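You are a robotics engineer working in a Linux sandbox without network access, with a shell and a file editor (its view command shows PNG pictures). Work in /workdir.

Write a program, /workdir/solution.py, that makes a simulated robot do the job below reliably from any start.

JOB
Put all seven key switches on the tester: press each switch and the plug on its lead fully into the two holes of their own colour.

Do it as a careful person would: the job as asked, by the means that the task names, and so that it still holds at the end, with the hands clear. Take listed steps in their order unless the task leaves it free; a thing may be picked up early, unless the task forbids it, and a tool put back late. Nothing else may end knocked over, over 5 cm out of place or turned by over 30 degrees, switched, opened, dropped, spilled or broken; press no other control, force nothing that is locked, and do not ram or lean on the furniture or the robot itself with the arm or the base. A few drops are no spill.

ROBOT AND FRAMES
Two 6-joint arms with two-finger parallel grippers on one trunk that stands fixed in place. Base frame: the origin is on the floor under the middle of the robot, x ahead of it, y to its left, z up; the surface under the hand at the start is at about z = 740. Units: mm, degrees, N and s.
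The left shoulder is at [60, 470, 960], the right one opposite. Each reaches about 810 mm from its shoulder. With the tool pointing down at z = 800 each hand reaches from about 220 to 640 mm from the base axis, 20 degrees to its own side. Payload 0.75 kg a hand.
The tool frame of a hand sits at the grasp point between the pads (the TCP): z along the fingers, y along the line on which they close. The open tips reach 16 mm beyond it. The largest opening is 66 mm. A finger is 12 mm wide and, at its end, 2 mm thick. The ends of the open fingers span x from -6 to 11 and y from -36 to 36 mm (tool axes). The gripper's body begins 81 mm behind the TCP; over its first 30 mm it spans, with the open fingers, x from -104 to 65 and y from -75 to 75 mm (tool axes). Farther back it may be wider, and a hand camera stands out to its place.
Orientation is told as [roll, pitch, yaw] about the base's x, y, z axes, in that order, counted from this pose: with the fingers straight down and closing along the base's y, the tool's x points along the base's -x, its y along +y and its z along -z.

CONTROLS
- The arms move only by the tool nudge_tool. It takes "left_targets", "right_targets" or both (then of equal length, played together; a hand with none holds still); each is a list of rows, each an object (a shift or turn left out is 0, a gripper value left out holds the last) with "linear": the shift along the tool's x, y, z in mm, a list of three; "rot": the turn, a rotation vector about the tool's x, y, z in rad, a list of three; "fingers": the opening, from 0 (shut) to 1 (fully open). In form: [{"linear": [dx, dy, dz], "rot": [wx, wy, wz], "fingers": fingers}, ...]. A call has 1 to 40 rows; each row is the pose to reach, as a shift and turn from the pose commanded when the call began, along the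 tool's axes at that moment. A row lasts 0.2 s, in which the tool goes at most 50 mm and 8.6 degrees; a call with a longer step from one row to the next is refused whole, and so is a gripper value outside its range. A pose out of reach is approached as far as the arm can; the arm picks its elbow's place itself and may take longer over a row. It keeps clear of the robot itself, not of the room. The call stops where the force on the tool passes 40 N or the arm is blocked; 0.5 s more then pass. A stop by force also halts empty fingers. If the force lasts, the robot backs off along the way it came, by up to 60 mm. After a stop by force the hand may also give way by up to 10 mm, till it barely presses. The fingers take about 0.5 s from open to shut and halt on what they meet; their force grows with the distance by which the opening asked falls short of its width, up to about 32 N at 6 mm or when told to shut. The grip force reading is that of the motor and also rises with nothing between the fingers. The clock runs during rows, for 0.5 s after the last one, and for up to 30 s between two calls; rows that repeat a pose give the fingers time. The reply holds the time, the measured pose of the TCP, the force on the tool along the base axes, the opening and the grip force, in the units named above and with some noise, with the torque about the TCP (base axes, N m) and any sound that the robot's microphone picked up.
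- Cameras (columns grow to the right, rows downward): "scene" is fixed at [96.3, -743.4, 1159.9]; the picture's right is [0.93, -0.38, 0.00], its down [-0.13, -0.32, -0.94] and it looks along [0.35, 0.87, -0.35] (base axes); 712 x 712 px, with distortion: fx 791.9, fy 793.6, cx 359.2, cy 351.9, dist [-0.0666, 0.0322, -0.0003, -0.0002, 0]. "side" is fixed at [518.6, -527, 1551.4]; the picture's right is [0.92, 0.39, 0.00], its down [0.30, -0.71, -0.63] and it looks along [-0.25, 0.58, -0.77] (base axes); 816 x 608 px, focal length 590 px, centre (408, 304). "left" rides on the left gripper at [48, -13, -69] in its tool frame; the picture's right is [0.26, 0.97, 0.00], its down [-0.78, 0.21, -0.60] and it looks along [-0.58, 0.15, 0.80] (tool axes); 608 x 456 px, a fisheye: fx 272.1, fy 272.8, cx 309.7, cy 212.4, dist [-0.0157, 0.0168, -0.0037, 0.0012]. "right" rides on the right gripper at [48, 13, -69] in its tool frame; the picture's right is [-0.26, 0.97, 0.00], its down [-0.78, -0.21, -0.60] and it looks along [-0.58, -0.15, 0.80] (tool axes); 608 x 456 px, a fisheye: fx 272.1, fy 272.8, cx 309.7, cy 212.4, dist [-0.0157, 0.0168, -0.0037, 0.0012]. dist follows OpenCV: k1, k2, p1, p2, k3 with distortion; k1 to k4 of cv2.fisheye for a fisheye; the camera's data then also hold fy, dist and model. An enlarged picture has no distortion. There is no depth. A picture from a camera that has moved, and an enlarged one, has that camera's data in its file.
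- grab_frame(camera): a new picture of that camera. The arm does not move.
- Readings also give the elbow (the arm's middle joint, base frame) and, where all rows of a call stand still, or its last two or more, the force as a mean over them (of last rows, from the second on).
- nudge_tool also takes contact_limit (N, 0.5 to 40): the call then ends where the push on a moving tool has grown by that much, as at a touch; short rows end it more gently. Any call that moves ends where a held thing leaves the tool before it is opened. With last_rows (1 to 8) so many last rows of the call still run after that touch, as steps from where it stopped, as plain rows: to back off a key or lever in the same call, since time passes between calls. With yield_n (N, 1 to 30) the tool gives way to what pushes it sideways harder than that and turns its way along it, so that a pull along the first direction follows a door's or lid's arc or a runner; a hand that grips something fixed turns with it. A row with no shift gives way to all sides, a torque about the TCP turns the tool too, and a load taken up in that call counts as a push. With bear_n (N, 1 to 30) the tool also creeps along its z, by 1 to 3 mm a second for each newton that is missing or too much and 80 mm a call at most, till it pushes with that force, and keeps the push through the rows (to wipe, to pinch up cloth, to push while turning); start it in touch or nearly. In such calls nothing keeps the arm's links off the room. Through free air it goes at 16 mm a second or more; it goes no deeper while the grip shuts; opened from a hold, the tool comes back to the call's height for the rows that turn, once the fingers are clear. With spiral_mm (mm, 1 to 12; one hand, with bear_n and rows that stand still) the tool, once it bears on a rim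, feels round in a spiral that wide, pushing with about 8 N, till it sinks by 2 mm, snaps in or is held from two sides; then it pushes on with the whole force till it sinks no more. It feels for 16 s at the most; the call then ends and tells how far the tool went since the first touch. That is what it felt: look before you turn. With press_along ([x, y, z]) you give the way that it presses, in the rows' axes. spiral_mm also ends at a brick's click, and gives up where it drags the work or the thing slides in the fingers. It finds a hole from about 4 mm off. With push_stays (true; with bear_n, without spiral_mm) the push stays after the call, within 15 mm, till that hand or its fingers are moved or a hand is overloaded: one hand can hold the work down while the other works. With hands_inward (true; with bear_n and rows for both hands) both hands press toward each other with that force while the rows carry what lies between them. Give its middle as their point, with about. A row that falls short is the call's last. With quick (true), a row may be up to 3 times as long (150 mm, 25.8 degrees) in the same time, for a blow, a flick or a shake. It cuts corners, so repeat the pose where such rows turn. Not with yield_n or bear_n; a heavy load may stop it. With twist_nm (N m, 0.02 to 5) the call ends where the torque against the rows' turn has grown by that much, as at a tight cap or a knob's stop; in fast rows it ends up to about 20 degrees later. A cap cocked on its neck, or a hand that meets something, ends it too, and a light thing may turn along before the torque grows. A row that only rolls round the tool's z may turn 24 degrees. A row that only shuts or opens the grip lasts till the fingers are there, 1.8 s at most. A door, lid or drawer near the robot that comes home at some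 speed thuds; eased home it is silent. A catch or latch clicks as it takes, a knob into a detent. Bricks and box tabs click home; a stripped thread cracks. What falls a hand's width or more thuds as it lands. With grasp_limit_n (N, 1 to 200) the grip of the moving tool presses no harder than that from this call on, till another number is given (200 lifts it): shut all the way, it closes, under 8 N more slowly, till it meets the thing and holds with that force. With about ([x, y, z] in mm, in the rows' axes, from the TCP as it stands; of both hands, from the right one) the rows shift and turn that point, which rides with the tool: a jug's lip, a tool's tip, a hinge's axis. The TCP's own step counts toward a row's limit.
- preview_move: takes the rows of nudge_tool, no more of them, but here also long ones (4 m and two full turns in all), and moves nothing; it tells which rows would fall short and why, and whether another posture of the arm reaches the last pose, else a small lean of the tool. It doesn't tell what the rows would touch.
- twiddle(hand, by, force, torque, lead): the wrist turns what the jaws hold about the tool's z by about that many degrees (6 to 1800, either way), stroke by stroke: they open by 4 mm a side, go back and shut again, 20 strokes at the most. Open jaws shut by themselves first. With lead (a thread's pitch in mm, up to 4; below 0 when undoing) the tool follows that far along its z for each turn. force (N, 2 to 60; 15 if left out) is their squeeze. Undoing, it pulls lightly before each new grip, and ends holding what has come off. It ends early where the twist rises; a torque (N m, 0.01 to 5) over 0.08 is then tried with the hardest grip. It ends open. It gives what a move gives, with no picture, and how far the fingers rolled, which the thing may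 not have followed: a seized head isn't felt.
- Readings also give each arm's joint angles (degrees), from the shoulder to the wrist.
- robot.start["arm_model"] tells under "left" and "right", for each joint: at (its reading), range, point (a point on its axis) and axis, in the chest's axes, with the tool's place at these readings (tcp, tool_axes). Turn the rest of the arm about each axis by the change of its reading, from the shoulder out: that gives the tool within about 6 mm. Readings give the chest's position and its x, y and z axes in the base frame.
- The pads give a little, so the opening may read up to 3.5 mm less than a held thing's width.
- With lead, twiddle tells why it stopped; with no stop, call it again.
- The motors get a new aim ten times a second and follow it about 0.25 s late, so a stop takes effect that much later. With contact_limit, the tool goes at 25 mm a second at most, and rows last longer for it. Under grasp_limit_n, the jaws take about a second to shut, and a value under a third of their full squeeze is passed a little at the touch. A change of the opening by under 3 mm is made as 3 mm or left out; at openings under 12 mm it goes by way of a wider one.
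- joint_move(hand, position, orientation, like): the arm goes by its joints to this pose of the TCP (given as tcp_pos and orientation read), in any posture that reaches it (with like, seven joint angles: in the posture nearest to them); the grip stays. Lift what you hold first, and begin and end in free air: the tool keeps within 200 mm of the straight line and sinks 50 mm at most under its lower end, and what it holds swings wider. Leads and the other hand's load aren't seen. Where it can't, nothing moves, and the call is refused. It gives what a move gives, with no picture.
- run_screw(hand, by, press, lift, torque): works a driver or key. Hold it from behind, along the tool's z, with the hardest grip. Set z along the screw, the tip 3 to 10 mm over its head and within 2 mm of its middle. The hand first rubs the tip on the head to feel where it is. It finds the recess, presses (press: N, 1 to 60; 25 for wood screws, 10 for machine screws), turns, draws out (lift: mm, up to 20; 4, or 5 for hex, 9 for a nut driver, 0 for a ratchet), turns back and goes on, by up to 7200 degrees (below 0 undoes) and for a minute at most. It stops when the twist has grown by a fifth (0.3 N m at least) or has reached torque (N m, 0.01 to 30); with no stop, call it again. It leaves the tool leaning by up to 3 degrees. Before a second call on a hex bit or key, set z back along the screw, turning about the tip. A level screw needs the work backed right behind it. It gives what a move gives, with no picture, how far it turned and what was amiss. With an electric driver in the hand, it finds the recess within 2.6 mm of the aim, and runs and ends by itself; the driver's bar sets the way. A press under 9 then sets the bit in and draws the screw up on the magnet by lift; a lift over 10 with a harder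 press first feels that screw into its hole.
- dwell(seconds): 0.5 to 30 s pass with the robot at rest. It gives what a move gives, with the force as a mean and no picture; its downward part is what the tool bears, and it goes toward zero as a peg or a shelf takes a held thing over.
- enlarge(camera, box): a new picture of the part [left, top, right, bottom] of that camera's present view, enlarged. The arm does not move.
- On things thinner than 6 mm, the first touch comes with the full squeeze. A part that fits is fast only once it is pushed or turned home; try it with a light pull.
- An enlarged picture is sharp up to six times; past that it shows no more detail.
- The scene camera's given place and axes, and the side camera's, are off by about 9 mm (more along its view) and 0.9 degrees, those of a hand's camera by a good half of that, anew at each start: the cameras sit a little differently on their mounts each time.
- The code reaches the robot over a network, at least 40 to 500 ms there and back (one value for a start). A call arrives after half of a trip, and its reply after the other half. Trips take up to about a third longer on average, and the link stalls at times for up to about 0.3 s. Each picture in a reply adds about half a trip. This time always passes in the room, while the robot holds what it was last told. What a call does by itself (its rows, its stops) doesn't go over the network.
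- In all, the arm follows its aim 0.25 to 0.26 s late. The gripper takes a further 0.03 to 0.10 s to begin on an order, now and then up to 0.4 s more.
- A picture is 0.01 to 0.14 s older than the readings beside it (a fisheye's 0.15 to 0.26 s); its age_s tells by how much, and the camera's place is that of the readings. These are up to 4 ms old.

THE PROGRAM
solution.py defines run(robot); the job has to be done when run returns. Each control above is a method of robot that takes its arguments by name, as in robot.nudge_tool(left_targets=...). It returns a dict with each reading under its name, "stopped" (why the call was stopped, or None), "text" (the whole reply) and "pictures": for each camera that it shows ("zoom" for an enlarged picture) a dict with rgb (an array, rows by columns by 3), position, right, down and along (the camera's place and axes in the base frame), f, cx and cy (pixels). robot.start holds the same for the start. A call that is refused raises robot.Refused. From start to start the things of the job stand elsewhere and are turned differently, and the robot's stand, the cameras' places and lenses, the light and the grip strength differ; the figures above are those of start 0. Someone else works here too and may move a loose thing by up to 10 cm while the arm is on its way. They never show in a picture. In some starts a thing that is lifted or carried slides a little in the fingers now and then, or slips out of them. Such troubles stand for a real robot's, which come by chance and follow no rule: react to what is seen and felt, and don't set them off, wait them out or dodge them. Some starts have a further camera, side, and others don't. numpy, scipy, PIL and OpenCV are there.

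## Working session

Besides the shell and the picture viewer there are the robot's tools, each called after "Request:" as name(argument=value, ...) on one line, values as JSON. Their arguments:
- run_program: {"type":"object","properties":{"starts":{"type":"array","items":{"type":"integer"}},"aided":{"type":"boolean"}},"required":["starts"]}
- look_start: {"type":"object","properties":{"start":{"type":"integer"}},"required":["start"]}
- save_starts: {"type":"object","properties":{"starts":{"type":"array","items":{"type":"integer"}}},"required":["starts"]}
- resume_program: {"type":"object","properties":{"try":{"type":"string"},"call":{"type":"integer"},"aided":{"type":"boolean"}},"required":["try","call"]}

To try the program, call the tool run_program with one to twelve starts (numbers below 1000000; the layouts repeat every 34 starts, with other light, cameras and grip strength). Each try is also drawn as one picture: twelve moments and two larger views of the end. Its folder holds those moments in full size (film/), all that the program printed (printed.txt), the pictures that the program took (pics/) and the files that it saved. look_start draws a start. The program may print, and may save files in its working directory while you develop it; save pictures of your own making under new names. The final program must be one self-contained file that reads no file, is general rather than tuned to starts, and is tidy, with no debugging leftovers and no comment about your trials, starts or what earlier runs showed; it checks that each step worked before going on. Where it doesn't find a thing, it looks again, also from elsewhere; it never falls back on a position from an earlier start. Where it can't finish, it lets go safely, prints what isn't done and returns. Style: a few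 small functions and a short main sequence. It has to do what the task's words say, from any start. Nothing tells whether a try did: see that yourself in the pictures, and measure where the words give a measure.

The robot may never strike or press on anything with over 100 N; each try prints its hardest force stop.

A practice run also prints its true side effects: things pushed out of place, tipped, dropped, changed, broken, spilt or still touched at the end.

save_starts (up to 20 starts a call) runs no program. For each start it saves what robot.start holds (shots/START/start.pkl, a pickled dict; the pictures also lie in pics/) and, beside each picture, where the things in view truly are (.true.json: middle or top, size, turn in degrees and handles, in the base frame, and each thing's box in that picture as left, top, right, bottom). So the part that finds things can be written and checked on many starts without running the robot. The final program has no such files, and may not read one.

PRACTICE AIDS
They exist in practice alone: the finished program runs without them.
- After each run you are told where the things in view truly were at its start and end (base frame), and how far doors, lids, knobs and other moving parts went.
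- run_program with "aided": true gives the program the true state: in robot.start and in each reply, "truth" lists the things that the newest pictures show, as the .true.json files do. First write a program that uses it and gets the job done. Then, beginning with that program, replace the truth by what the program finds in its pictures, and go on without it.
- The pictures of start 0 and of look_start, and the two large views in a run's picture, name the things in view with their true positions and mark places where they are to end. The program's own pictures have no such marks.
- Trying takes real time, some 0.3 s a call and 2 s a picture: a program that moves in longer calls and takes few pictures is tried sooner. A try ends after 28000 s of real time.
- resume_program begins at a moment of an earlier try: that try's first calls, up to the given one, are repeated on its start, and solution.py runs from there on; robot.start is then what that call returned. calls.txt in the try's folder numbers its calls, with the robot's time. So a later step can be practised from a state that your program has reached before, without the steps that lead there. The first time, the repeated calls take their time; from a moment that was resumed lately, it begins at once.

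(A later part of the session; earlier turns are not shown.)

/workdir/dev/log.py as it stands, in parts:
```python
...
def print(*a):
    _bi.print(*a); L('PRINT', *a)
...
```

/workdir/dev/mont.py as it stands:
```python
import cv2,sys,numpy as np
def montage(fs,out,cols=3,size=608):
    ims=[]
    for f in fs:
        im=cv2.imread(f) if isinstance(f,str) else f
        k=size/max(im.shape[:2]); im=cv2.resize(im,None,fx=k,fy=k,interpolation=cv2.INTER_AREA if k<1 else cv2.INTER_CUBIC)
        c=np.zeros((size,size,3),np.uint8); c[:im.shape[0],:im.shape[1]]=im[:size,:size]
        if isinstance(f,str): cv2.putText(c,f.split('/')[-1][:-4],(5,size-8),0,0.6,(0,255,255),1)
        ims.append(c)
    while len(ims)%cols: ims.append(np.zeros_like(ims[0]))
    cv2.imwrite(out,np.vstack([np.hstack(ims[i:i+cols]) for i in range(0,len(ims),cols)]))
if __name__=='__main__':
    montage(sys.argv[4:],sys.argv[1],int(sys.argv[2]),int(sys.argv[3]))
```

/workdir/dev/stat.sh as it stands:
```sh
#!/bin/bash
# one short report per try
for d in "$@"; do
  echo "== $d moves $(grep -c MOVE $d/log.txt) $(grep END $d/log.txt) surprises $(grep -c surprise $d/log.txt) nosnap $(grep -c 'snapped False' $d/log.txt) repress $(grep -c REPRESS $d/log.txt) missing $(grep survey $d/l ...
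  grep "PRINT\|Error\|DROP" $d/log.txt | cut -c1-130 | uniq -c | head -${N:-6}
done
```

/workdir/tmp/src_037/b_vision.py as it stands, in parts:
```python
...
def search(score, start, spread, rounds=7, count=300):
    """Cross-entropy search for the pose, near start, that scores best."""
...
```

Request:
run_program(starts=[420,421,422,423,424,425,426,427,428,429,430,431])

```text
start 420: the program ran to its end; ended at 1297 s after 706 calls; force stops 0; side effects: none; picture: runs/038_start420/film.png
truly, at the start (base frame, mm): red switch lead middle [300.0, -199.0, 744.0]; red key switch middle [364.0, -162.0, 750.0], turned -81.0 degrees; red test plug middle [369.0, -216.0, 746.0], turned -80.0 degrees; white switch lead middle [411.0, 353.0, 744.0]; white key switch middle [478.0, 376.0, 750.0], turned -93.0 degrees; white test plug middle [477.0, 324.0, 746.0], turned -93.0 degrees; green switch lead middle [259.0, -290.0, 744.0]; green key switch middle [322.0, -256.0, 750.0], turned -84.0 degrees; green test plug middle [329.0, -308.0, 746.0], turned -84.0 degrees; orange switch lead middle [325.0, 127.0, 744.0]; orange key switch middle [391.0, 154.0, 750.0], turned -90.0 degrees; orange test plug middle [393.0, 102.0, 746.0], turned -90.0 degrees; blue switch lead middle [338.0, -392.0, 744.0]; blue key switch middle [400.0, -357.0, 750.0], turned -83.0 degrees; blue test plug middle [408.0, -409.0, 746.0], turned -83.0 degrees; yellow switch lead middle [296.0, -118.0, 744.0]
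truly, at the end (base frame, mm): red switch lead middle [409.0, 216.0, 765.0]; red key switch middle [474.0, 234.0, 777.0], turned -93.0 degrees; red test plug middle [474.0, 193.0, 777.0], turned -92.0 degrees; white switch lead middle [405.0, 131.0, 765.0]; white key switch middle [470.0, 150.0, 777.0], turned -93.0 degrees; white test plug middle [470.0, 109.0, 777.0], turned -93.0 degrees; green switch lead middle [401.0, 49.0, 766.0]; green key switch middle [466.0, 66.0, 777.0], turned -93.0 degrees; green test plug middle [466.0, 26.0, 777.0], turned -93.0 degrees; orange switch lead middle [397.0, -37.0, 765.0]; orange key switch middle [462.0, -18.0, 777.0], turned -93.0 degrees; orange test plug middle [462.0, -58.0, 777.0], turned -93.0 degrees; blue switch lead middle [393.0, -119.0, 766.0]; blue key switch middle [459.0, -102.0, 777.0], turned -93.0 degrees; blue test plug middle [458.0, -142.0, 777.0], turned -93.0 degrees; yellow switch lead middle [390.0, -204.0, 765.0]

start 421: the program ran to its end; ended at 1451 s after 722 calls; force stops 0; side effects: none; picture: runs/038_start421/film.png
truly, at the start (base frame, mm): red switch lead middle [247.0, -168.0, 744.0]; red key switch middle [296.0, -116.0, 750.0], turned -65.0 degrees; red test plug middle [319.0, -163.0, 746.0], turned -65.0 degrees; white switch lead middle [323.0, 370.0, 744.0]; white key switch middle [392.0, 351.0, 750.0], turned -127.0 degrees; white test plug middle [362.0, 308.0, 746.0], turned -127.0 degrees; green switch lead middle [242.0, -301.0, 744.0]; green key switch middle [282.0, -242.0, 750.0], turned -56.0 degrees; green test plug middle [312.0, -284.0, 746.0], turned -56.0 degrees; orange switch lead middle [253.0, 167.0, 745.0]; orange key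 switch middle [301.0, 221.0, 750.0], turned -65.0 degrees; orange test plug middle [325.0, 174.0, 747.0], turned -64.0 degrees; blue switch lead middle [354.0, -415.0, 744.0]; blue key switch middle [425.0, -415.0, 750.0], turned -112.0 degrees; blue test plug middle [408.0, -464.0, 746.0], turned -112.0 degrees; yellow switch lead middle [323.0, -49.0, 744.0]
truly, at the end (base frame, mm): red switch lead middle [366.0, 210.0, 765.0]; red key switch middle [429.0, 236.0, 777.0], turned -85.0 degrees; red test plug middle [434.0, 196.0, 777.0], turned -85.0 degrees; white switch lead middle [373.0, 125.0, 766.0]; white key switch middle [436.0, 152.0, 777.0], turned -85.0 degrees; white test plug middle [441.0, 112.0, 777.0], turned -85.0 degrees; green switch lead middle [380.0, 43.0, 765.0]; green key switch middle [443.0, 69.0, 777.0], turned -85.0 degrees; green test plug middle [448.0, 29.0, 777.0], turned -85.0 degrees; orange switch lead middle [388.0, -43.0, 764.0]; orange key switch middle [450.0, -15.0, 777.0], turned -85.0 degrees; orange test plug middle [455.0, -55.0, 777.0], turned -85.0 degrees; blue switch lead middle [395.0, -124.0, 765.0]; blue key switch middle [457.0, -99.0, 777.0], turned -85.0 degrees; blue test plug middle [463.0, -139.0, 777.0], turned -85.0 degrees; yellow switch lead middle [402.0, -209.0, 765.0]
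the purple switch did not lie free

start 422: the program ran to its end; ended at 1286 s after 659 calls; force stops 0; side effects: none; picture: runs/038_start422/film.png
truly, at the start (base frame, mm): red switch lead middle [386.0, -139.0, 751.0]; red key switch middle [449.0, -117.0, 750.0], turned -95.0 degrees; red test plug middle [447.0, -169.0, 746.0], turned -95.0 degrees; white switch lead middle [256.0, 269.0, 744.0]; white key switch middle [311.0, 314.0, 750.0], turned -73.0 degrees; white test plug middle [328.0, 265.0, 746.0], turned -73.0 degrees; green switch lead middle [304.0, -183.0, 744.0]; green key switch middle [361.0, -140.0, 750.0], turned -75.0 degrees; green test plug middle [376.0, -189.0, 746.0], turned -75.0 degrees; orange switch lead middle [366.0, 203.0, 744.0]; orange key switch middle [437.0, 208.0, 750.0], turned -108.0 degrees; orange test plug middle [423.0, 159.0, 746.0], turned -108.0 degrees; blue switch lead middle [390.0, -381.0, 744.0]; blue key switch middle [438.0, -329.0, 750.0], turned -65.0 degrees; blue test plug middle [462.0, -375.0, 746.0], turned -65.0 degrees; yellow switch lead middle [382.0, -38.0, 744.0]
truly, at the end (base frame, mm): red switch lead middle [428.0, 209.0, 771.0]; red key switch middle [489.0, 231.0, 777.0], turned -89.0 degrees; red test plug middle [492.0, 191.0, 777.0], turned -89.0 degrees; white switch lead middle [426.0, 124.0, 767.0]; white key switch middle [491.0, 147.0, 777.0], turned -89.0 degrees; white test plug middle [494.0, 107.0, 777.0], turned -88.0 degrees; green switch lead middle [428.0, 43.0, 766.0]; green key switch middle [493.0, 63.0, 777.0], turned -89.0 degrees; green test plug middle [495.0, 23.0, 777.0], turned -89.0 degrees; orange switch lead middle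 [431.0, -44.0, 765.0]; orange key switch middle [494.0, -20.0, 777.0], turned -89.0 degrees; orange test plug middle [497.0, -61.0, 777.0], turned -89.0 degrees; blue switch lead middle [432.0, -125.0, 766.0]; blue key switch middle [496.0, -104.0, 777.0], turned -89.0 degrees; blue test plug middle [499.0, -145.0, 777.0], turned -89.0 degrees; yellow switch lead middle [434.0, -211.0, 766.0]

start 423: the program ran to its end; ended at 1353 s after 703 calls; force stops 0; side effects: none; picture: runs/038_start423/film.png
truly, at the start (base frame, mm): red switch lead middle [269.0, -144.0, 744.0]; red key switch middle [327.0, -103.0, 750.0], turned -77.0 degrees; red test plug middle [341.0, -153.0, 746.0], turned -77.0 degrees; white switch lead middle [292.0, 394.0, 744.0]; white key switch middle [363.0, 400.0, 750.0], turned -107.0 degrees; white test plug middle [349.0, 350.0, 746.0], turned -107.0 degrees; green switch lead middle [262.0, -231.0, 744.0]; green key switch middle [333.0, -218.0, 750.0], turned -102.0 degrees; green test plug middle [324.0, -269.0, 746.0], turned -102.0 degrees; orange switch lead middle [268.0, 207.0, 744.0]; orange key switch middle [337.0, 229.0, 750.0], turned -95.0 degrees; orange test plug middle [334.0, 177.0, 746.0], turned -95.0 degrees; blue switch lead middle [341.0, -483.0, 744.0]; blue key switch middle [388.0, -429.0, 750.0], turned -63.0 degrees; blue test plug middle [413.0, -475.0, 746.0], turned -63.0 degrees; yellow switch lead middle [249.0, -43.0, 744.0]
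truly, at the end (base frame, mm): red switch lead middle [348.0, 253.0, 765.0]; red key switch middle [413.0, 269.0, 777.0], turned -93.0 degrees; red test plug middle [413.0, 229.0, 777.0], turned -93.0 degrees; white switch lead middle [342.0, 168.0, 766.0]; white key switch middle [408.0, 185.0, 777.0], turned -94.0 degrees; white test plug middle [408.0, 145.0, 777.0], turned -93.0 degrees; green switch lead middle [337.0, 85.0, 766.0]; green key switch middle [403.0, 101.0, 777.0], turned -93.0 degrees; green test plug middle [403.0, 61.0, 777.0], turned -93.0 degrees; orange switch lead middle [333.0, 0.0, 765.0]; orange key switch middle [398.0, 17.0, 777.0], turned -94.0 degrees; orange test plug middle [398.0, -23.0, 777.0], turned -93.0 degrees; blue switch lead middle [328.0, -83.0, 766.0]; blue key switch middle [393.0, -67.0, 777.0], turned -94.0 degrees; blue test plug middle [393.0, -107.0, 777.0], turned -93.0 degrees; yellow switch lead middle [323.0, -167.0, 765.0]

start 424: the program ran to its end; ended at 1484 s after 668 calls; force stops 0; side effects: none; picture: runs/038_start424/film.png
truly, at the start (base frame, mm): red switch lead middle [289.0, -66.0, 744.0]; red key switch middle [360.0, -65.0, 750.0], turned -111.0 degrees; red test plug middle [343.0, -114.0, 746.0], turned -111.0 degrees; white switch lead middle [365.0, 381.0, 744.0]; white key switch middle [429.0, 413.0, 750.0], turned -85.0 degrees; white test plug middle [435.0, 362.0, 746.0], turned -85.0 degrees; green switch lead middle [310.0, -201.0, 744.0]; green key switch middle [371.0, -164.0, 750.0], turned -81.0 degrees; green test plug middle [381.0, -215.0, 746.0], turned -81.0 degrees; orange switch lead middle [373.0, 223.0, 744.0]; orange key switch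 middle [412.0, 283.0, 750.0], turned -56.0 degrees; orange test plug middle [443.0, 241.0, 746.0], turned -56.0 degrees; blue switch lead middle [272.0, -296.0, 744.0]; blue key switch middle [341.0, -280.0, 750.0], turned -99.0 degrees; blue test plug middle [335.0, -331.0, 746.0], turned -99.0 degrees; yellow switch lead middle [335.0, 28.0, 744.0]
truly, at the end (base frame, mm): red switch lead middle [465.0, 276.0, 767.0]; red key switch middle [532.0, 289.0, 777.0], turned -96.0 degrees; red test plug middle [529.0, 249.0, 777.0], turned -96.0 degrees; white switch lead middle [456.0, 191.0, 766.0]; white key switch middle [522.0, 206.0, 777.0], turned -96.0 degrees; white test plug middle [520.0, 165.0, 777.0], turned -96.0 degrees; green switch lead middle [447.0, 108.0, 765.0]; green key switch middle [513.0, 122.0, 777.0], turned -96.0 degrees; green test plug middle [511.0, 82.0, 777.0], turned -96.0 degrees; orange switch lead middle [438.0, 24.0, 765.0]; orange key switch middle [504.0, 39.0, 777.0], turned -96.0 degrees; orange test plug middle [502.0, -2.0, 777.0], turned -96.0 degrees; blue switch lead middle [429.0, -58.0, 766.0]; blue key switch middle [495.0, -45.0, 777.0], turned -96.0 degrees; blue test plug middle [493.0, -85.0, 777.0], turned -96.0 degrees; yellow switch lead middle [420.0, -142.0, 766.0]

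start 425: the program ran to its end; ended at 1362 s after 683 calls; force stops 0; side effects: none; picture: runs/038_start425/film.png
truly, at the start (base frame, mm): red switch lead middle [294.0, -151.0, 744.0]; red key switch middle [351.0, -109.0, 750.0], turned -75.0 degrees; red test plug middle [366.0, -158.0, 746.0], turned -75.0 degrees; white switch lead middle [290.0, 322.0, 744.0]; white key switch middle [360.0, 335.0, 750.0], turned -102.0 degrees; white test plug middle [351.0, 284.0, 746.0], turned -102.0 degrees; green switch lead middle [260.0, -264.0, 744.0]; green key switch middle [326.0, -236.0, 750.0], turned -89.0 degrees; green test plug middle [328.0, -288.0, 746.0], turned -89.0 degrees; orange switch lead middle [311.0, 163.0, 744.0]; orange key switch middle [367.0, 208.0, 750.0], turned -73.0 degrees; orange test plug middle [383.0, 158.0, 746.0], turned -73.0 degrees; blue switch lead middle [389.0, -374.0, 744.0]; blue key switch middle [459.0, -384.0, 750.0], turned -121.0 degrees; blue test plug middle [434.0, -430.0, 746.0], turned -121.0 degrees; yellow switch lead middle [295.0, -33.0, 744.0]
truly, at the end (base frame, mm): red switch lead middle [421.0, 240.0, 765.0]; red key switch middle [487.0, 252.0, 777.0], turned -96.0 degrees; red test plug middle [485.0, 212.0, 777.0], turned -96.0 degrees; white switch lead middle [412.0, 154.0, 766.0]; white key switch middle [479.0, 169.0, 777.0], turned -96.0 degrees; white test plug middle [476.0, 129.0, 777.0], turned -96.0 degrees; green switch lead middle [403.0, 73.0, 766.0]; green key switch middle [470.0, 85.0, 777.0], turned -96.0 degrees; green test plug middle [467.0, 45.0, 777.0], turned -96.0 degrees; orange switch lead middle [395.0, -13.0, 766.0]; orange key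 switch middle [461.0, 2.0, 777.0], turned -96.0 degrees; orange test plug middle [459.0, -38.0, 777.0], turned -96.0 degrees; blue switch lead middle [386.0, -95.0, 766.0]; blue key switch middle [452.0, -82.0, 777.0], turned -96.0 degrees; blue test plug middle [450.0, -122.0, 777.0], turned -96.0 degrees; yellow switch lead middle [377.0, -180.0, 765.0]

start 426: the program ran to its end; ended at 1289 s after 676 calls; force stops 0; side effects: none; picture: runs/038_start426/film.png
truly, at the start (base frame, mm): red switch lead middle [288.0, -9.0, 744.0]; red key switch middle [359.0, -10.0, 750.0], turned -113.0 degrees; red test plug middle [340.0, -58.0, 746.0], turned -113.0 degrees; white switch lead middle [242.0, 379.0, 744.0]; white key switch middle [296.0, 429.0, 750.0], turned -67.0 degrees; white test plug middle [312.0, 379.0, 746.0], turned -69.0 degrees; green switch lead middle [309.0, -139.0, 744.0]; green key switch middle [376.0, -113.0, 750.0], turned -91.0 degrees; green test plug middle [377.0, -165.0, 746.0], turned -91.0 degrees; orange switch lead middle [273.0, 323.0, 744.0]; orange key switch middle [344.0, 334.0, 750.0], turned -103.0 degrees; orange test plug middle [334.0, 283.0, 746.0], turned -103.0 degrees; blue switch lead middle [218.0, -238.0, 744.0]; blue key switch middle [284.0, -210.0, 750.0], turned -89.0 degrees; blue test plug middle [286.0, -262.0, 746.0], turned -89.0 degrees; yellow switch lead middle [281.0, 95.0, 744.0]
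truly, at the end (base frame, mm): red switch lead middle [362.0, 276.0, 767.0]; red key switch middle [424.0, 303.0, 777.0], turned -84.0 degrees; red test plug middle [430.0, 264.0, 777.0], turned -83.0 degrees; white switch lead middle [372.0, 191.0, 765.0]; white key switch middle [434.0, 220.0, 777.0], turned -84.0 degrees; white test plug middle [440.0, 180.0, 777.0], turned -83.0 degrees; green switch lead middle [381.0, 110.0, 766.0]; green key switch middle [443.0, 137.0, 777.0], turned -84.0 degrees; green test plug middle [449.0, 97.0, 777.0], turned -83.0 degrees; orange switch lead middle [391.0, 25.0, 765.0]; orange key switch middle [453.0, 53.0, 777.0], turned -84.0 degrees; orange test plug middle [459.0, 13.0, 777.0], turned -83.0 degrees; blue switch lead middle [400.0, -57.0, 766.0]; blue key switch middle [462.0, -30.0, 777.0], turned -84.0 degrees; blue test plug middle [468.0, -70.0, 777.0], turned -83.0 degrees; yellow switch lead middle [410.0, -141.0, 765.0]

start 427: the program ran to its end; ended at 1215 s after 668 calls; force stops 0; side effects: none; picture: runs/038_start427/film.png
truly, at the start (base frame, mm): red switch lead middle [263.0, -124.0, 744.0]; red key switch middle [333.0, -117.0, 750.0], turned -106.0 degrees; red test plug middle [320.0, -168.0, 746.0], turned -106.0 degrees; white switch lead middle [260.0, 295.0, 744.0]; white key switch middle [322.0, 330.0, 750.0], turned -83.0 degrees; white test plug middle [330.0, 279.0, 746.0], turned -83.0 degrees; green switch lead middle [247.0, -244.0, 744.0]; green key switch middle [312.0, -216.0, 750.0], turned -89.0 degrees; green test plug middle [315.0, -268.0, 746.0], turned -89.0 degrees; orange switch lead middle [259.0, 148.0, 744.0]; orange key switch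 middle [302.0, 205.0, 750.0], turned -59.0 degrees; orange test plug middle [330.0, 161.0, 746.0], turned -59.0 degrees; blue switch lead middle [389.0, -402.0, 744.0]; blue key switch middle [459.0, -409.0, 750.0], turned -118.0 degrees; blue test plug middle [437.0, -456.0, 746.0], turned -118.0 degrees; yellow switch lead middle [308.0, -11.0, 744.0]
truly, at the end (base frame, mm): red switch lead middle [415.0, 225.0, 767.0]; red key switch middle [482.0, 237.0, 777.0], turned -97.0 degrees; red test plug middle [479.0, 197.0, 777.0], turned -97.0 degrees; white switch lead middle [405.0, 140.0, 766.0]; white key switch middle [472.0, 154.0, 777.0], turned -97.0 degrees; white test plug middle [468.0, 114.0, 777.0], turned -97.0 degrees; green switch lead middle [394.0, 59.0, 766.0]; green key switch middle [461.0, 70.0, 777.0], turned -98.0 degrees; green test plug middle [458.0, 30.0, 777.0], turned -97.0 degrees; orange switch lead middle [384.0, -26.0, 765.0]; orange key switch middle [451.0, -13.0, 777.0], turned -97.0 degrees; orange test plug middle [447.0, -53.0, 777.0], turned -97.0 degrees; blue switch lead middle [374.0, -109.0, 766.0]; blue key switch middle [440.0, -96.0, 777.0], turned -97.0 degrees; blue test plug middle [437.0, -136.0, 777.0], turned -97.0 degrees; yellow switch lead middle [363.0, -193.0, 766.0]

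start 428: the program ran to its end; ended at 1370 s after 718 calls; force stops 0; side effects: none; picture: runs/038_start428/film.png
truly, at the start (base frame, mm): red switch lead middle [285.0, -14.0, 744.0]; red key switch middle [356.0, -13.0, 750.0], turned -111.0 degrees; red test plug middle [339.0, -62.0, 746.0], turned -111.0 degrees; white switch lead middle [354.0, 408.0, 744.0]; white key switch middle [399.0, 464.0, 750.0], turned -61.0 degrees; white test plug middle [426.0, 419.0, 746.0], turned -61.0 degrees; green switch lead middle [351.0, -130.0, 744.0]; green key switch middle [414.0, -97.0, 750.0], turned -84.0 degrees; green test plug middle [421.0, -149.0, 746.0], turned -84.0 degrees; orange switch lead middle [316.0, 317.0, 744.0]; orange key switch middle [387.0, 313.0, 750.0], turned -116.0 degrees; orange test plug middle [366.0, 265.0, 746.0], turned -116.0 degrees; blue switch lead middle [350.0, -287.0, 744.0]; blue key switch middle [404.0, -240.0, 750.0], turned -71.0 degrees; blue test plug middle [423.0, -288.0, 746.0], turned -71.0 degrees; yellow switch lead middle [331.0, 62.0, 744.0]
truly, at the end (base frame, mm): red switch lead middle [405.0, 324.0, 766.0]; red key switch middle [468.0, 350.0, 777.0], turned -84.0 degrees; red test plug middle [473.0, 310.0, 777.0], turned -84.0 degrees; white switch lead middle [414.0, 239.0, 765.0]; white key switch middle [476.0, 266.0, 777.0], turned -84.0 degrees; white test plug middle [482.0, 227.0, 777.0], turned -83.0 degrees; green switch lead middle [423.0, 155.0, 765.0]; green key switch middle [485.0, 183.0, 777.0], turned -84.0 degrees; green test plug middle [490.0, 143.0, 777.0], turned -84.0 degrees; orange switch lead middle [432.0, 71.0, 765.0]; orange key switch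 middle [494.0, 99.0, 777.0], turned -84.0 degrees; orange test plug middle [499.0, 60.0, 777.0], turned -84.0 degrees; blue switch lead middle [440.0, -10.0, 766.0]; blue key switch middle [502.0, 16.0, 777.0], turned -84.0 degrees; blue test plug middle [508.0, -24.0, 777.0], turned -84.0 degrees; yellow switch lead middle [450.0, -96.0, 764.0]

start 429: the program ran to its end; ended at 1375 s after 643 calls; force stops 0; side effects: none; picture: runs/038_start429/film.png
truly, at the start (base frame, mm): red switch lead middle [272.0, -78.0, 744.0]; red key switch middle [330.0, -37.0, 750.0], turned -77.0 degrees; red test plug middle [343.0, -87.0, 746.0], turned -77.0 degrees; white switch lead middle [429.0, 431.0, 744.0]; white key switch middle [499.0, 415.0, 750.0], turned -125.0 degrees; white test plug middle [471.0, 371.0, 746.0], turned -125.0 degrees; green switch lead middle [340.0, -242.0, 744.0]; green key switch middle [386.0, -187.0, 750.0], turned -62.0 degrees; green test plug middle [412.0, -232.0, 746.0], turned -62.0 degrees; orange switch lead middle [314.0, 246.0, 744.0]; orange key switch middle [385.0, 244.0, 750.0], turned -114.0 degrees; orange test plug middle [366.0, 196.0, 746.0], turned -114.0 degrees; blue switch lead middle [424.0, -376.0, 744.0]; blue key switch middle [491.0, -351.0, 750.0], turned -92.0 degrees; blue test plug middle [491.0, -403.0, 746.0], turned -92.0 degrees; yellow switch lead middle [336.0, -6.0, 744.0]
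truly, at the end (base frame, mm): red switch lead middle [420.0, 266.0, 765.0]; red key switch middle [483.0, 290.0, 777.0], turned -86.0 degrees; red test plug middle [487.0, 250.0, 777.0], turned -86.0 degrees; white switch lead middle [425.0, 180.0, 766.0]; white key switch middle [488.0, 206.0, 777.0], turned -86.0 degrees; white test plug middle [493.0, 166.0, 777.0], turned -86.0 degrees; green switch lead middle [431.0, 96.0, 766.0]; green key switch middle [494.0, 122.0, 777.0], turned -86.0 degrees; green test plug middle [498.0, 82.0, 777.0], turned -86.0 degrees; orange switch lead middle [437.0, 12.0, 765.0]; orange key switch middle [499.0, 38.0, 777.0], turned -86.0 degrees; orange test plug middle [504.0, -2.0, 777.0], turned -86.0 degrees; blue switch lead middle [442.0, -69.0, 766.0]; blue key switch middle [505.0, -46.0, 777.0], turned -86.0 degrees; blue test plug middle [510.0, -86.0, 777.0], turned -86.0 degrees; yellow switch lead middle [449.0, -143.0, 766.0]

start 430: the program ran to its end; ended at 1274 s after 690 calls; force stops 0; side effects: none; picture: runs/038_start430/film.png
truly, at the start (base frame, mm): red switch lead middle [374.0, -168.0, 744.0]; red key switch middle [427.0, -122.0, 750.0], turned -71.0 degrees; red test plug middle [447.0, -170.0, 746.0], turned -71.0 degrees; white switch lead middle [299.0, 282.0, 744.0]; white key switch middle [351.0, 331.0, 750.0], turned -69.0 degrees; white test plug middle [371.0, 283.0, 746.0], turned -69.0 degrees; green switch lead middle [292.0, -253.0, 744.0]; green key switch middle [346.0, -208.0, 750.0], turned -74.0 degrees; green test plug middle [366.0, -255.0, 746.0], turned -71.0 degrees; orange switch lead middle [347.0, 220.0, 744.0]; orange key switch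 middle [419.0, 222.0, 750.0], turned -110.0 degrees; orange test plug middle [402.0, 173.0, 746.0], turned -110.0 degrees; blue switch lead middle [316.0, -399.0, 744.0]; blue key switch middle [377.0, -361.0, 750.0], turned -81.0 degrees; blue test plug middle [387.0, -412.0, 746.0], turned -80.0 degrees; yellow switch lead middle [337.0, -45.0, 744.0]
truly, at the end (base frame, mm): red switch lead middle [443.0, 231.0, 765.0]; red key switch middle [508.0, 250.0, 777.0], turned -91.0 degrees; red test plug middle [509.0, 209.0, 777.0], turned -91.0 degrees; white switch lead middle [441.0, 146.0, 765.0]; white key switch middle [506.0, 166.0, 777.0], turned -91.0 degrees; white test plug middle [507.0, 125.0, 777.0], turned -91.0 degrees; green switch lead middle [440.0, 63.0, 766.0]; green key switch middle [505.0, 82.0, 777.0], turned -91.0 degrees; green test plug middle [506.0, 41.0, 777.0], turned -91.0 degrees; orange switch lead middle [438.0, -23.0, 765.0]; orange key switch middle [503.0, -2.0, 777.0], turned -92.0 degrees; orange test plug middle [504.0, -43.0, 777.0], turned -91.0 degrees; blue switch lead middle [437.0, -104.0, 766.0]; blue key switch middle [502.0, -86.0, 777.0], turned -91.0 degrees; blue test plug middle [503.0, -126.0, 777.0], turned -91.0 degrees; yellow switch lead middle [435.0, -190.0, 765.0]

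start 431: the program ran to its end; ended at 1238 s after 664 calls; force stops 0; side effects: none; picture: runs/038_start431/film.png
truly, at the start (base frame, mm): red switch lead middle [219.0, -103.0, 744.0]; red key switch middle [277.0, -62.0, 750.0], turned -77.0 degrees; red test plug middle [291.0, -112.0, 746.0], turned -77.0 degrees; white switch lead middle [345.0, 391.0, 744.0]; white key switch middle [413.0, 416.0, 750.0], turned -92.0 degrees; white test plug middle [412.0, 364.0, 746.0], turned -92.0 degrees; green switch lead middle [315.0, -151.0, 744.0]; green key switch middle [384.0, -132.0, 750.0], turned -97.0 degrees; green test plug middle [380.0, -184.0, 746.0], turned -97.0 degrees; orange switch lead middle [292.0, 205.0, 744.0]; orange key switch middle [340.0, 257.0, 750.0], turned -65.0 degrees; orange test plug middle [364.0, 211.0, 746.0], turned -65.0 degrees; blue switch lead middle [346.0, -342.0, 744.0]; blue key switch middle [417.0, -351.0, 750.0], turned -120.0 degrees; blue test plug middle [393.0, -397.0, 746.0], turned -120.0 degrees; yellow switch lead middle [310.0, 107.0, 748.0]
truly, at the end (base frame, mm): red switch lead middle [356.0, 278.0, 765.0]; red key switch middle [421.0, 297.0, 777.0], turned -91.0 degrees; red test plug middle [422.0, 257.0, 777.0], turned -90.0 degrees; white switch lead middle [355.0, 192.0, 765.0]; white key switch middle [420.0, 213.0, 777.0], turned -91.0 degrees; white test plug middle [421.0, 173.0, 777.0], turned -90.0 degrees; green switch lead middle [354.0, 110.0, 766.0]; green key switch middle [419.0, 129.0, 777.0], turned -90.0 degrees; green test plug middle [420.0, 89.0, 777.0], turned -90.0 degrees; orange switch lead middle [354.0, 24.0, 765.0]; orange key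 switch middle [418.0, 45.0, 777.0], turned -91.0 degrees; orange test plug middle [420.0, 5.0, 777.0], turned -90.0 degrees; blue switch lead middle [353.0, -58.0, 764.0]; blue key switch middle [417.0, -39.0, 777.0], turned -91.0 degrees; blue test plug middle [418.0, -79.0, 776.0], turned -91.0 degrees; yellow switch lead middle [353.0, -147.0, 766.0]
```

```bash
cd /workdir && dev/stat.sh runs/038_* && grep -n -B14 -A16 "did not lie free" runs/038_start421/log.txt | cut -c1-170
```

```text
== runs/038_start420 moves 19 [c706 t1297 f190] END surprises 0 nosnap 0 repress 0 missing 0 maxshort -0.54 0.22 
== runs/038_start421 moves 20 [c722 t1451 f196] END surprises 0 nosnap 0 repress 0 missing 0 maxshort -0.39 0.44 
      1 PRINT the purple switch did not lie free
== runs/038_start422 moves 18 [c659 t1286 f182] END surprises 0 nosnap 0 repress 0 missing 0 maxshort -0.60 0.21 
== runs/038_start423 moves 20 [c703 t1353 f194] END surprises 0 nosnap 0 repress 0 missing 0 maxshort -0.34 0.24 
== runs/038_start424 moves 19 [c668 t1484 f188] END surprises 0 nosnap 0 repress 0 missing 0 maxshort -0.30 0.23 
== runs/038_start425 moves 19 [c683 t1362 f188] END surprises 0 nosnap 0 repress 0 missing 0 maxshort -0.22 0.23 
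== runs/038_start426 moves 18 [c676 t1289 f182] END surprises 0 nosnap 0 repress 0 missing 0 maxshort -0.34 0.42 
== runs/038_start427 moves 18 [c668 t1214 f182] END surprises 0 nosnap 0 repress 0 missing 0 maxshort -0.46 0.27 
== runs/038_start428 moves 19 [c718 t1370 f189] END surprises 0 nosnap 1 repress 1 missing 0 maxshort -0.25 4.84 
== runs/038_start429 moves 18 [c643 t1375 f182] END surprises 0 nosnap 0 repress 0 missing 0 maxshort -0.36 0.55 
== runs/038_start430 moves 19 [c690 t1274 f188] END surprises 0 nosnap 0 repress 0 missing 0 maxshort -0.50 0.33 
== runs/038_start431 moves 18 [c664 t1238 f182] END surprises 0 nosnap 0 repress 0 missing 0 maxshort -0.26 0.69 
6-[c25 t51 f10]   picked; opening 19.0 rise 0 off [-0.11  0.   -0.68] force [ 1.4 -0.7  0.2]
7-[c28 t67 f10]   carried; opening 19.0
8-[c33 t77 f10]   let go
9-[c42 t95 f14] survey 14 missing [] tester [461.95 -38.42   4.34]
10-[c42 t95 f14] MOVE left purple switch p-10 cost 2.31 (321 112 750 | -34) to (292 493 750 | 0) roll 0
11-    fit_part f15 agree 0.28 [-0.02  0.26  5.04 -5.69  5.86 -1.59]
12-    fit_part f15 agree 0.37 [  1.14   0.49   2.57 -16.14  -2.8    7.76]
13-    fit_part f15 agree 0.89 [-0.78  0.82  5.63 22.77 16.43 10.87]
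14-    fit_part f15 agree 0.89 [-3.08  0.82  4.77 19.84 -8.08 15.48]
15-    fit_part f15 agree 0.89 [ -4.81   0.82   3.02  16.23 -32.61  19.65]
16-    fit_part f16 agree 0.87 [ 0.16 -0.62  0.08 -0.51 -0.46  0.16]
17-[c46 t104 f16]   located; tilt 27 off [-0.52  0.28  5.4  22.33 15.98 10.99]
18-[c50 t111 f16]   picked; opening 18.4 rise 0 off [ 0.91  0.   -0.17] force [ 1.5 -3.2 -0.1]
19-[c54 t120 f16]   let go
20:PRINT the purple switch did not lie free
21-[c69 t154 f22] survey 14 missing [] tester [462.   -38.97   4.28]
22-[c69 t154 f22] MOVE left purple switch p15 cost 3.07 (333 158 750 | -33) to (332 93 750 | 20) roll 0
23-    fit_part f23 agree 0.84 [-0.63  1.59  0.   -0.24  1.68  3.72]
24-    fit_part f24 agree 0.86 [ 0.58  0.12  0.82  0.42 -1.55  0.03]
25-[c73 t162 f24]   located; tilt 0 off [-0.04  1.76  0.81  0.23  0.14  3.74]
26-[c76 t167 f24]   picked; opening 19.0 rise 0 off [0.81 0.   0.06] force [-2.4  3.   1.3]
27-[c79 t182 f24]   carried; opening 19.0
28-[c84 t192 f24]   let go
29-[c93 t211 f28] survey 14 missing [] tester [461.83 -39.22   4.26]
30-[c93 t211 f28] MOVE right red switch p-10 cost 0.98 (283 -125 750 | 24) to (292 -127 750 | -40) roll 0
31-    fit_part f29 agree 0.83 [ 0.6  -1.11  1.29  0.22  0.99  0.24]
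32-    fit_part f30 agree 0.85 [ 0.08  0.47  0.24 -0.07  0.06 -0.03]
33-[c97 t219 f30]   located; tilt 1 off [ 0.68 -0.64  1.53  0.15  1.06  0.2 ]
34-[c100 t224 f30]   picked; opening 19.0 rise 0 off [-0.69  0.    0.09] force [-0.3 -1.9 -0.4]
35-[c103 t240 f30]   carried; opening 19.0
36-[c108 t249 f30]   let go
```

```bash
cd /workdir && grep -n -B22 -A22 "snapped False" runs/038_start428/log.txt | cut -c1-150; python3 - <<'E'
import glob,re,numpy as np
rows=[]
for d in sorted(glob.glob('/workdir/runs/038_*')):
    cur=None
    for l in open(d+'/log.txt'):
        if ' MOVE ' in l:
            cur=dict(d=d,move=l.split('MOVE')[1].split('cost')[0].strip(),fits=[],n=0,home='HOME' in l,picked=False); rows.append(cur)
        elif cur is None: continue
        elif 'picked' in l: cur['picked']=True
        elif 'let go' in l or 'PRINT' in l: cur=None
        elif 'fit_part' in l and cur['picked']:
            m=re.search(r'f(\d+) agree (\S+) \[(.*)\]',l); cur['fits'].append((int(m[1]),float(m[2]),np.array(m[3].split(),float)))
        elif ' tip ' in l: cur['n']+=1
R=[r for r in rows if r['home'] and len(r['fits'])>=2]
for kind in ('switch','plug'):
    K=[r for r in R if kind in r['move']]
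    n=np.array([r['n'] for r in K]); print(kind,len(K),'calls pct',np.percentile(n,[50,90,97,100]))
    for k in (0,1):
        t=np.array([r['fits'][k][2] for r in K]); print('  look',k,'sd',t.std(0).round(2),'max',np.abs(t).max(0))
E
```

```text
35-[c79 t164 f24] survey 13 missing [] tester [504.38  79.43   5.24]
36-[c79 t164 f24] MOVE left red plug p10 cost 0.18 (441 282 746 | -21) HOME (469 309 777 | 5) roll 0
37-    sight f25 agree 1.00 n 207 tool moved [-0.66 -0.09  0.15]
38-    fit_part f26 agree 0.80 [-1.63 -0.22  1.38 -0.07  5.31  6.83]
39-    fit_part f27 agree 0.75 [-0.3  -0.12 -0.45 -0.19 -4.2  -0.08]
40-[c85 t173 f27]   located; tilt 1 off [-1.95 -0.38  0.96 -0.01  1.1   6.75]
41-[c88 t178 f27]   picked; opening 11.9 rise 0 off [-0.66  0.    0.13] force [-2.7  1.4  0. ]
42-      c90 follow tip [-13.44   0.56   3.07] F [-4.5  1.8 -1.5] op 11.9
43-    fit_part f28 agree 0.78 [ 1.    1.47 -1.89  3.46 -1.9   1.16]
44-    sight f28 agree 0.88 n 50 tool moved [ 0.58 -0.17 -0.07]
45-      c92 follow tip [-4.51  0.12 -0.53] F [-1.8  0.9 -0.9] op 11.9
46-    fit_part f29 agree 0.79 [ 0.38 -0.35 -0.05  0.51 -0.36 -0.1 ]
47-    sight f29 agree 0.96 n 69 tool moved [-0.37 -0.18 -0.51]
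48-      c94 follow tip [ 1.82 -0.37 -0.6 ] F [-3.2  0.4 -1.6] op 11.9
49-      c95 follow tip [ 3.1   1.44 -1.25] F [-1.9  1.9 -0.4] op 11.9
50-      c96 follow tip [ 4.62  1.44 -1.32] F [-6.4  2.   0.1] op 11.9
51-      c97 press tip [ 6.17  1.25 -1.13] F [-12.5   1.9   0.2] op 11.9
52-      c98 press tip [ 7.88  1.19 -1.24] F [-19.    1.9   2.6] op 11.9
53-      c99 press tip [ 8.43  1.16 -1.21] F [-22.    1.7  -2. ] op 11.9
54-      c100 press tip [ 8.81  1.45 -1.27] F [-20.8   0.2  -2.3] op 11.9
55-      c101 press tip [ 9.04  1.45 -1.21] F [-21.1  -1.7  -4.4] op 11.9
56-      c102 press tip [ 9.15  1.51 -1.11] F [-21.3  -2.6  -1.9] op 11.9
57:[c102 t201 f29]   inserted; snapped False
58-[c105 t207 f29]   let go
59-    sight f30 agree 0.96 n 208 tool moved [-0.5   0.28 -0.04]
60-    fit_part f30 agree 0.80 [-4.84 -0.37 -0.04  1.5   0.01  0.93]
61-[c107 t209 f30]   shortfall red plug 4.84
62-[c111 t215 f30]   picked; opening 11.9 rise 0 off [-0.65  0.   -0.7 ] force [-2.5  1.   0. ]
63-      c112 press tip [ 5.46 -0.16 -0.03] F [-20.1   1.6   5.4] op 11.9
64-      c113 press tip [ 6.04 -0.55 -0.13] F [-23.7   1.9   5.9] op 11.9
65-      ~ 114 heard: snap
66-      c114 press tip [ 9.81 -0.3  -0.04] F [-19.4  -1.5   1.6] op 11.9
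67-      c115 press tip [ 9.94 -0.27  0.06] F [-18.5  -1.7  -0.3] op 11.9
68-[c115 t223 f30]   REPRESS True
69-[c118 t229 f30]   let go
70-    sight f31 agree 1.00 n 192 tool moved [-0.07  0.06  0.08]
71-    fit_part f31 agree 0.78 [-0.64 -0.09 -0.04  0.81  0.04  0.53]
72-[c120 t230 f31]   shortfall red plug 0.64
73-[c129 t247 f35] survey 12 missing [] tester [504.81  78.8    5.17]
74-[c129 t247 f35] MOVE left purple switch p15 cost 2.08 (421 215 750 | -14) to (343 3 750 | 0) roll 0
75-    fit_part f36 agree 0.87 [-2.53 -0.28 -0.81 -0.36  1.27  3.6 ]
76-    fit_part f37 agree 0.89 [ 0.88 -0.51  0.46 -0.12 -1.69  0.16]
77-[c133 t255 f37]   located; tilt 1 off [-1.62 -0.74 -0.37 -0.42 -0.42  3.77]
78-[c136 t259 f37]   picked; opening 18.9 rise 0 off [ 0.1   0.   -0.19] force [ 0.7  0.5 -0.4]
79-[c139 t274 f37]   carried; opening 18.9
switch 84 calls pct [ 9.   13.7  20.04 29.  ]
  look 0 sd [0.53 0.32 0.6  0.32 1.14 0.42] max [2.2  1.13 3.03 1.05 6.05 1.51]
  look 1 sd [0.34 0.26 0.33 0.1  0.16 0.15] max [1.21 0.63 1.05 0.3  0.43 1.08]
plug 84 calls pct [ 9.   13.   13.51 31.  ]
  look 0 sd [0.45 0.48 0.49 0.79 0.82 0.63] max [1.88 1.96 1.96 3.46 5.99 2.72]
  look 1 sd [0.25 0.21 0.25 0.13 0.35 0.09] max [0.68 0.5  0.65 0.51 2.87 0.44]
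```

```bash
cd /workdir && python3 - <<'E'
import glob,re,numpy as np
np.set_printoptions(precision=2,suppress=True,linewidth=200)
for d in sorted(glob.glob('/workdir/runs/038_*')):
    cur=None
    for l in open(d+'/log.txt'):
        if ' MOVE ' in l:
            cur=dict(move=l.split('MOVE')[1].split('cost')[0].strip(),k=0,picked=False) if 'HOME' in l else None
        elif cur is None: continue
        elif 'picked' in l: cur['picked']=True
        elif 'let go' in l or 'PRINT' in l: cur=None
        elif 'fit_part' in l and cur['picked']:
            m=re.search(r'f(\d+) agree (\S+) \[(.*)\]',l); t=np.array(m[3].split(),float)
            if abs(t[1])>.8 or abs(t[3])>1.6 or abs(t[4]+.8*(cur['k']%2==0))>2.5: print(d[-3:],cur['move'],cur['k'],m[1],m[2],t)
            cur['k']+=1
E
python3 dev/mont.py tmp/m.jpg 3 600 runs/038_start428/fit_00[12].jpg runs/038_start428/fit_02[7-9].jpg runs/038_start428/fit_030.jpg
```

```text
420 right green switch p30 2 72 0.95 [ 0.21 -0.32 -1.46 -0.38  1.93 -0.03]
420 right yellow plug p15 1 149 0.90 [-0.18 -0.24 -0.07 -0.23 -2.87  0.44]
420 right purple plug p10 0 174 0.83 [ 1.03 -0.23 -0.8  -0.4  -3.64  0.79]
426 right purple switch p10 0 156 0.87 [-0.04  0.11 -1.66 -0.58 -3.54 -0.21]
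428 left red switch p30 0 18 0.81 [ 0.22  1.13  0.71 -0.06 -0.13 -0.79]
428 left red plug p10 0 28 0.78 [ 1.    1.47 -1.89  3.46 -1.9   1.16]
428 left white plug p15 0 55 0.79 [-0.04  1.95 -0.75  2.76 -1.22  2.15]
428 left green switch p40 0 77 0.74 [ 1.17  0.81  0.03  0.41 -1.1  -1.1 ]
428 left green plug p20 0 87 0.81 [ 1.88  1.67 -0.34  2.92 -1.6   2.19]
428 left orange plug p30 0 113 0.87 [ 1.61  1.96 -0.44  2.99 -1.24  2.72]
430 left green plug p25 0 86 0.99 [ 1.31 -0.55 -0.69  0.17 -5.99  0.07]
430 right yellow switch p15 0 136 0.81 [-0.27 -0.49 -2.44 -0.34 -6.05 -0.43]
```

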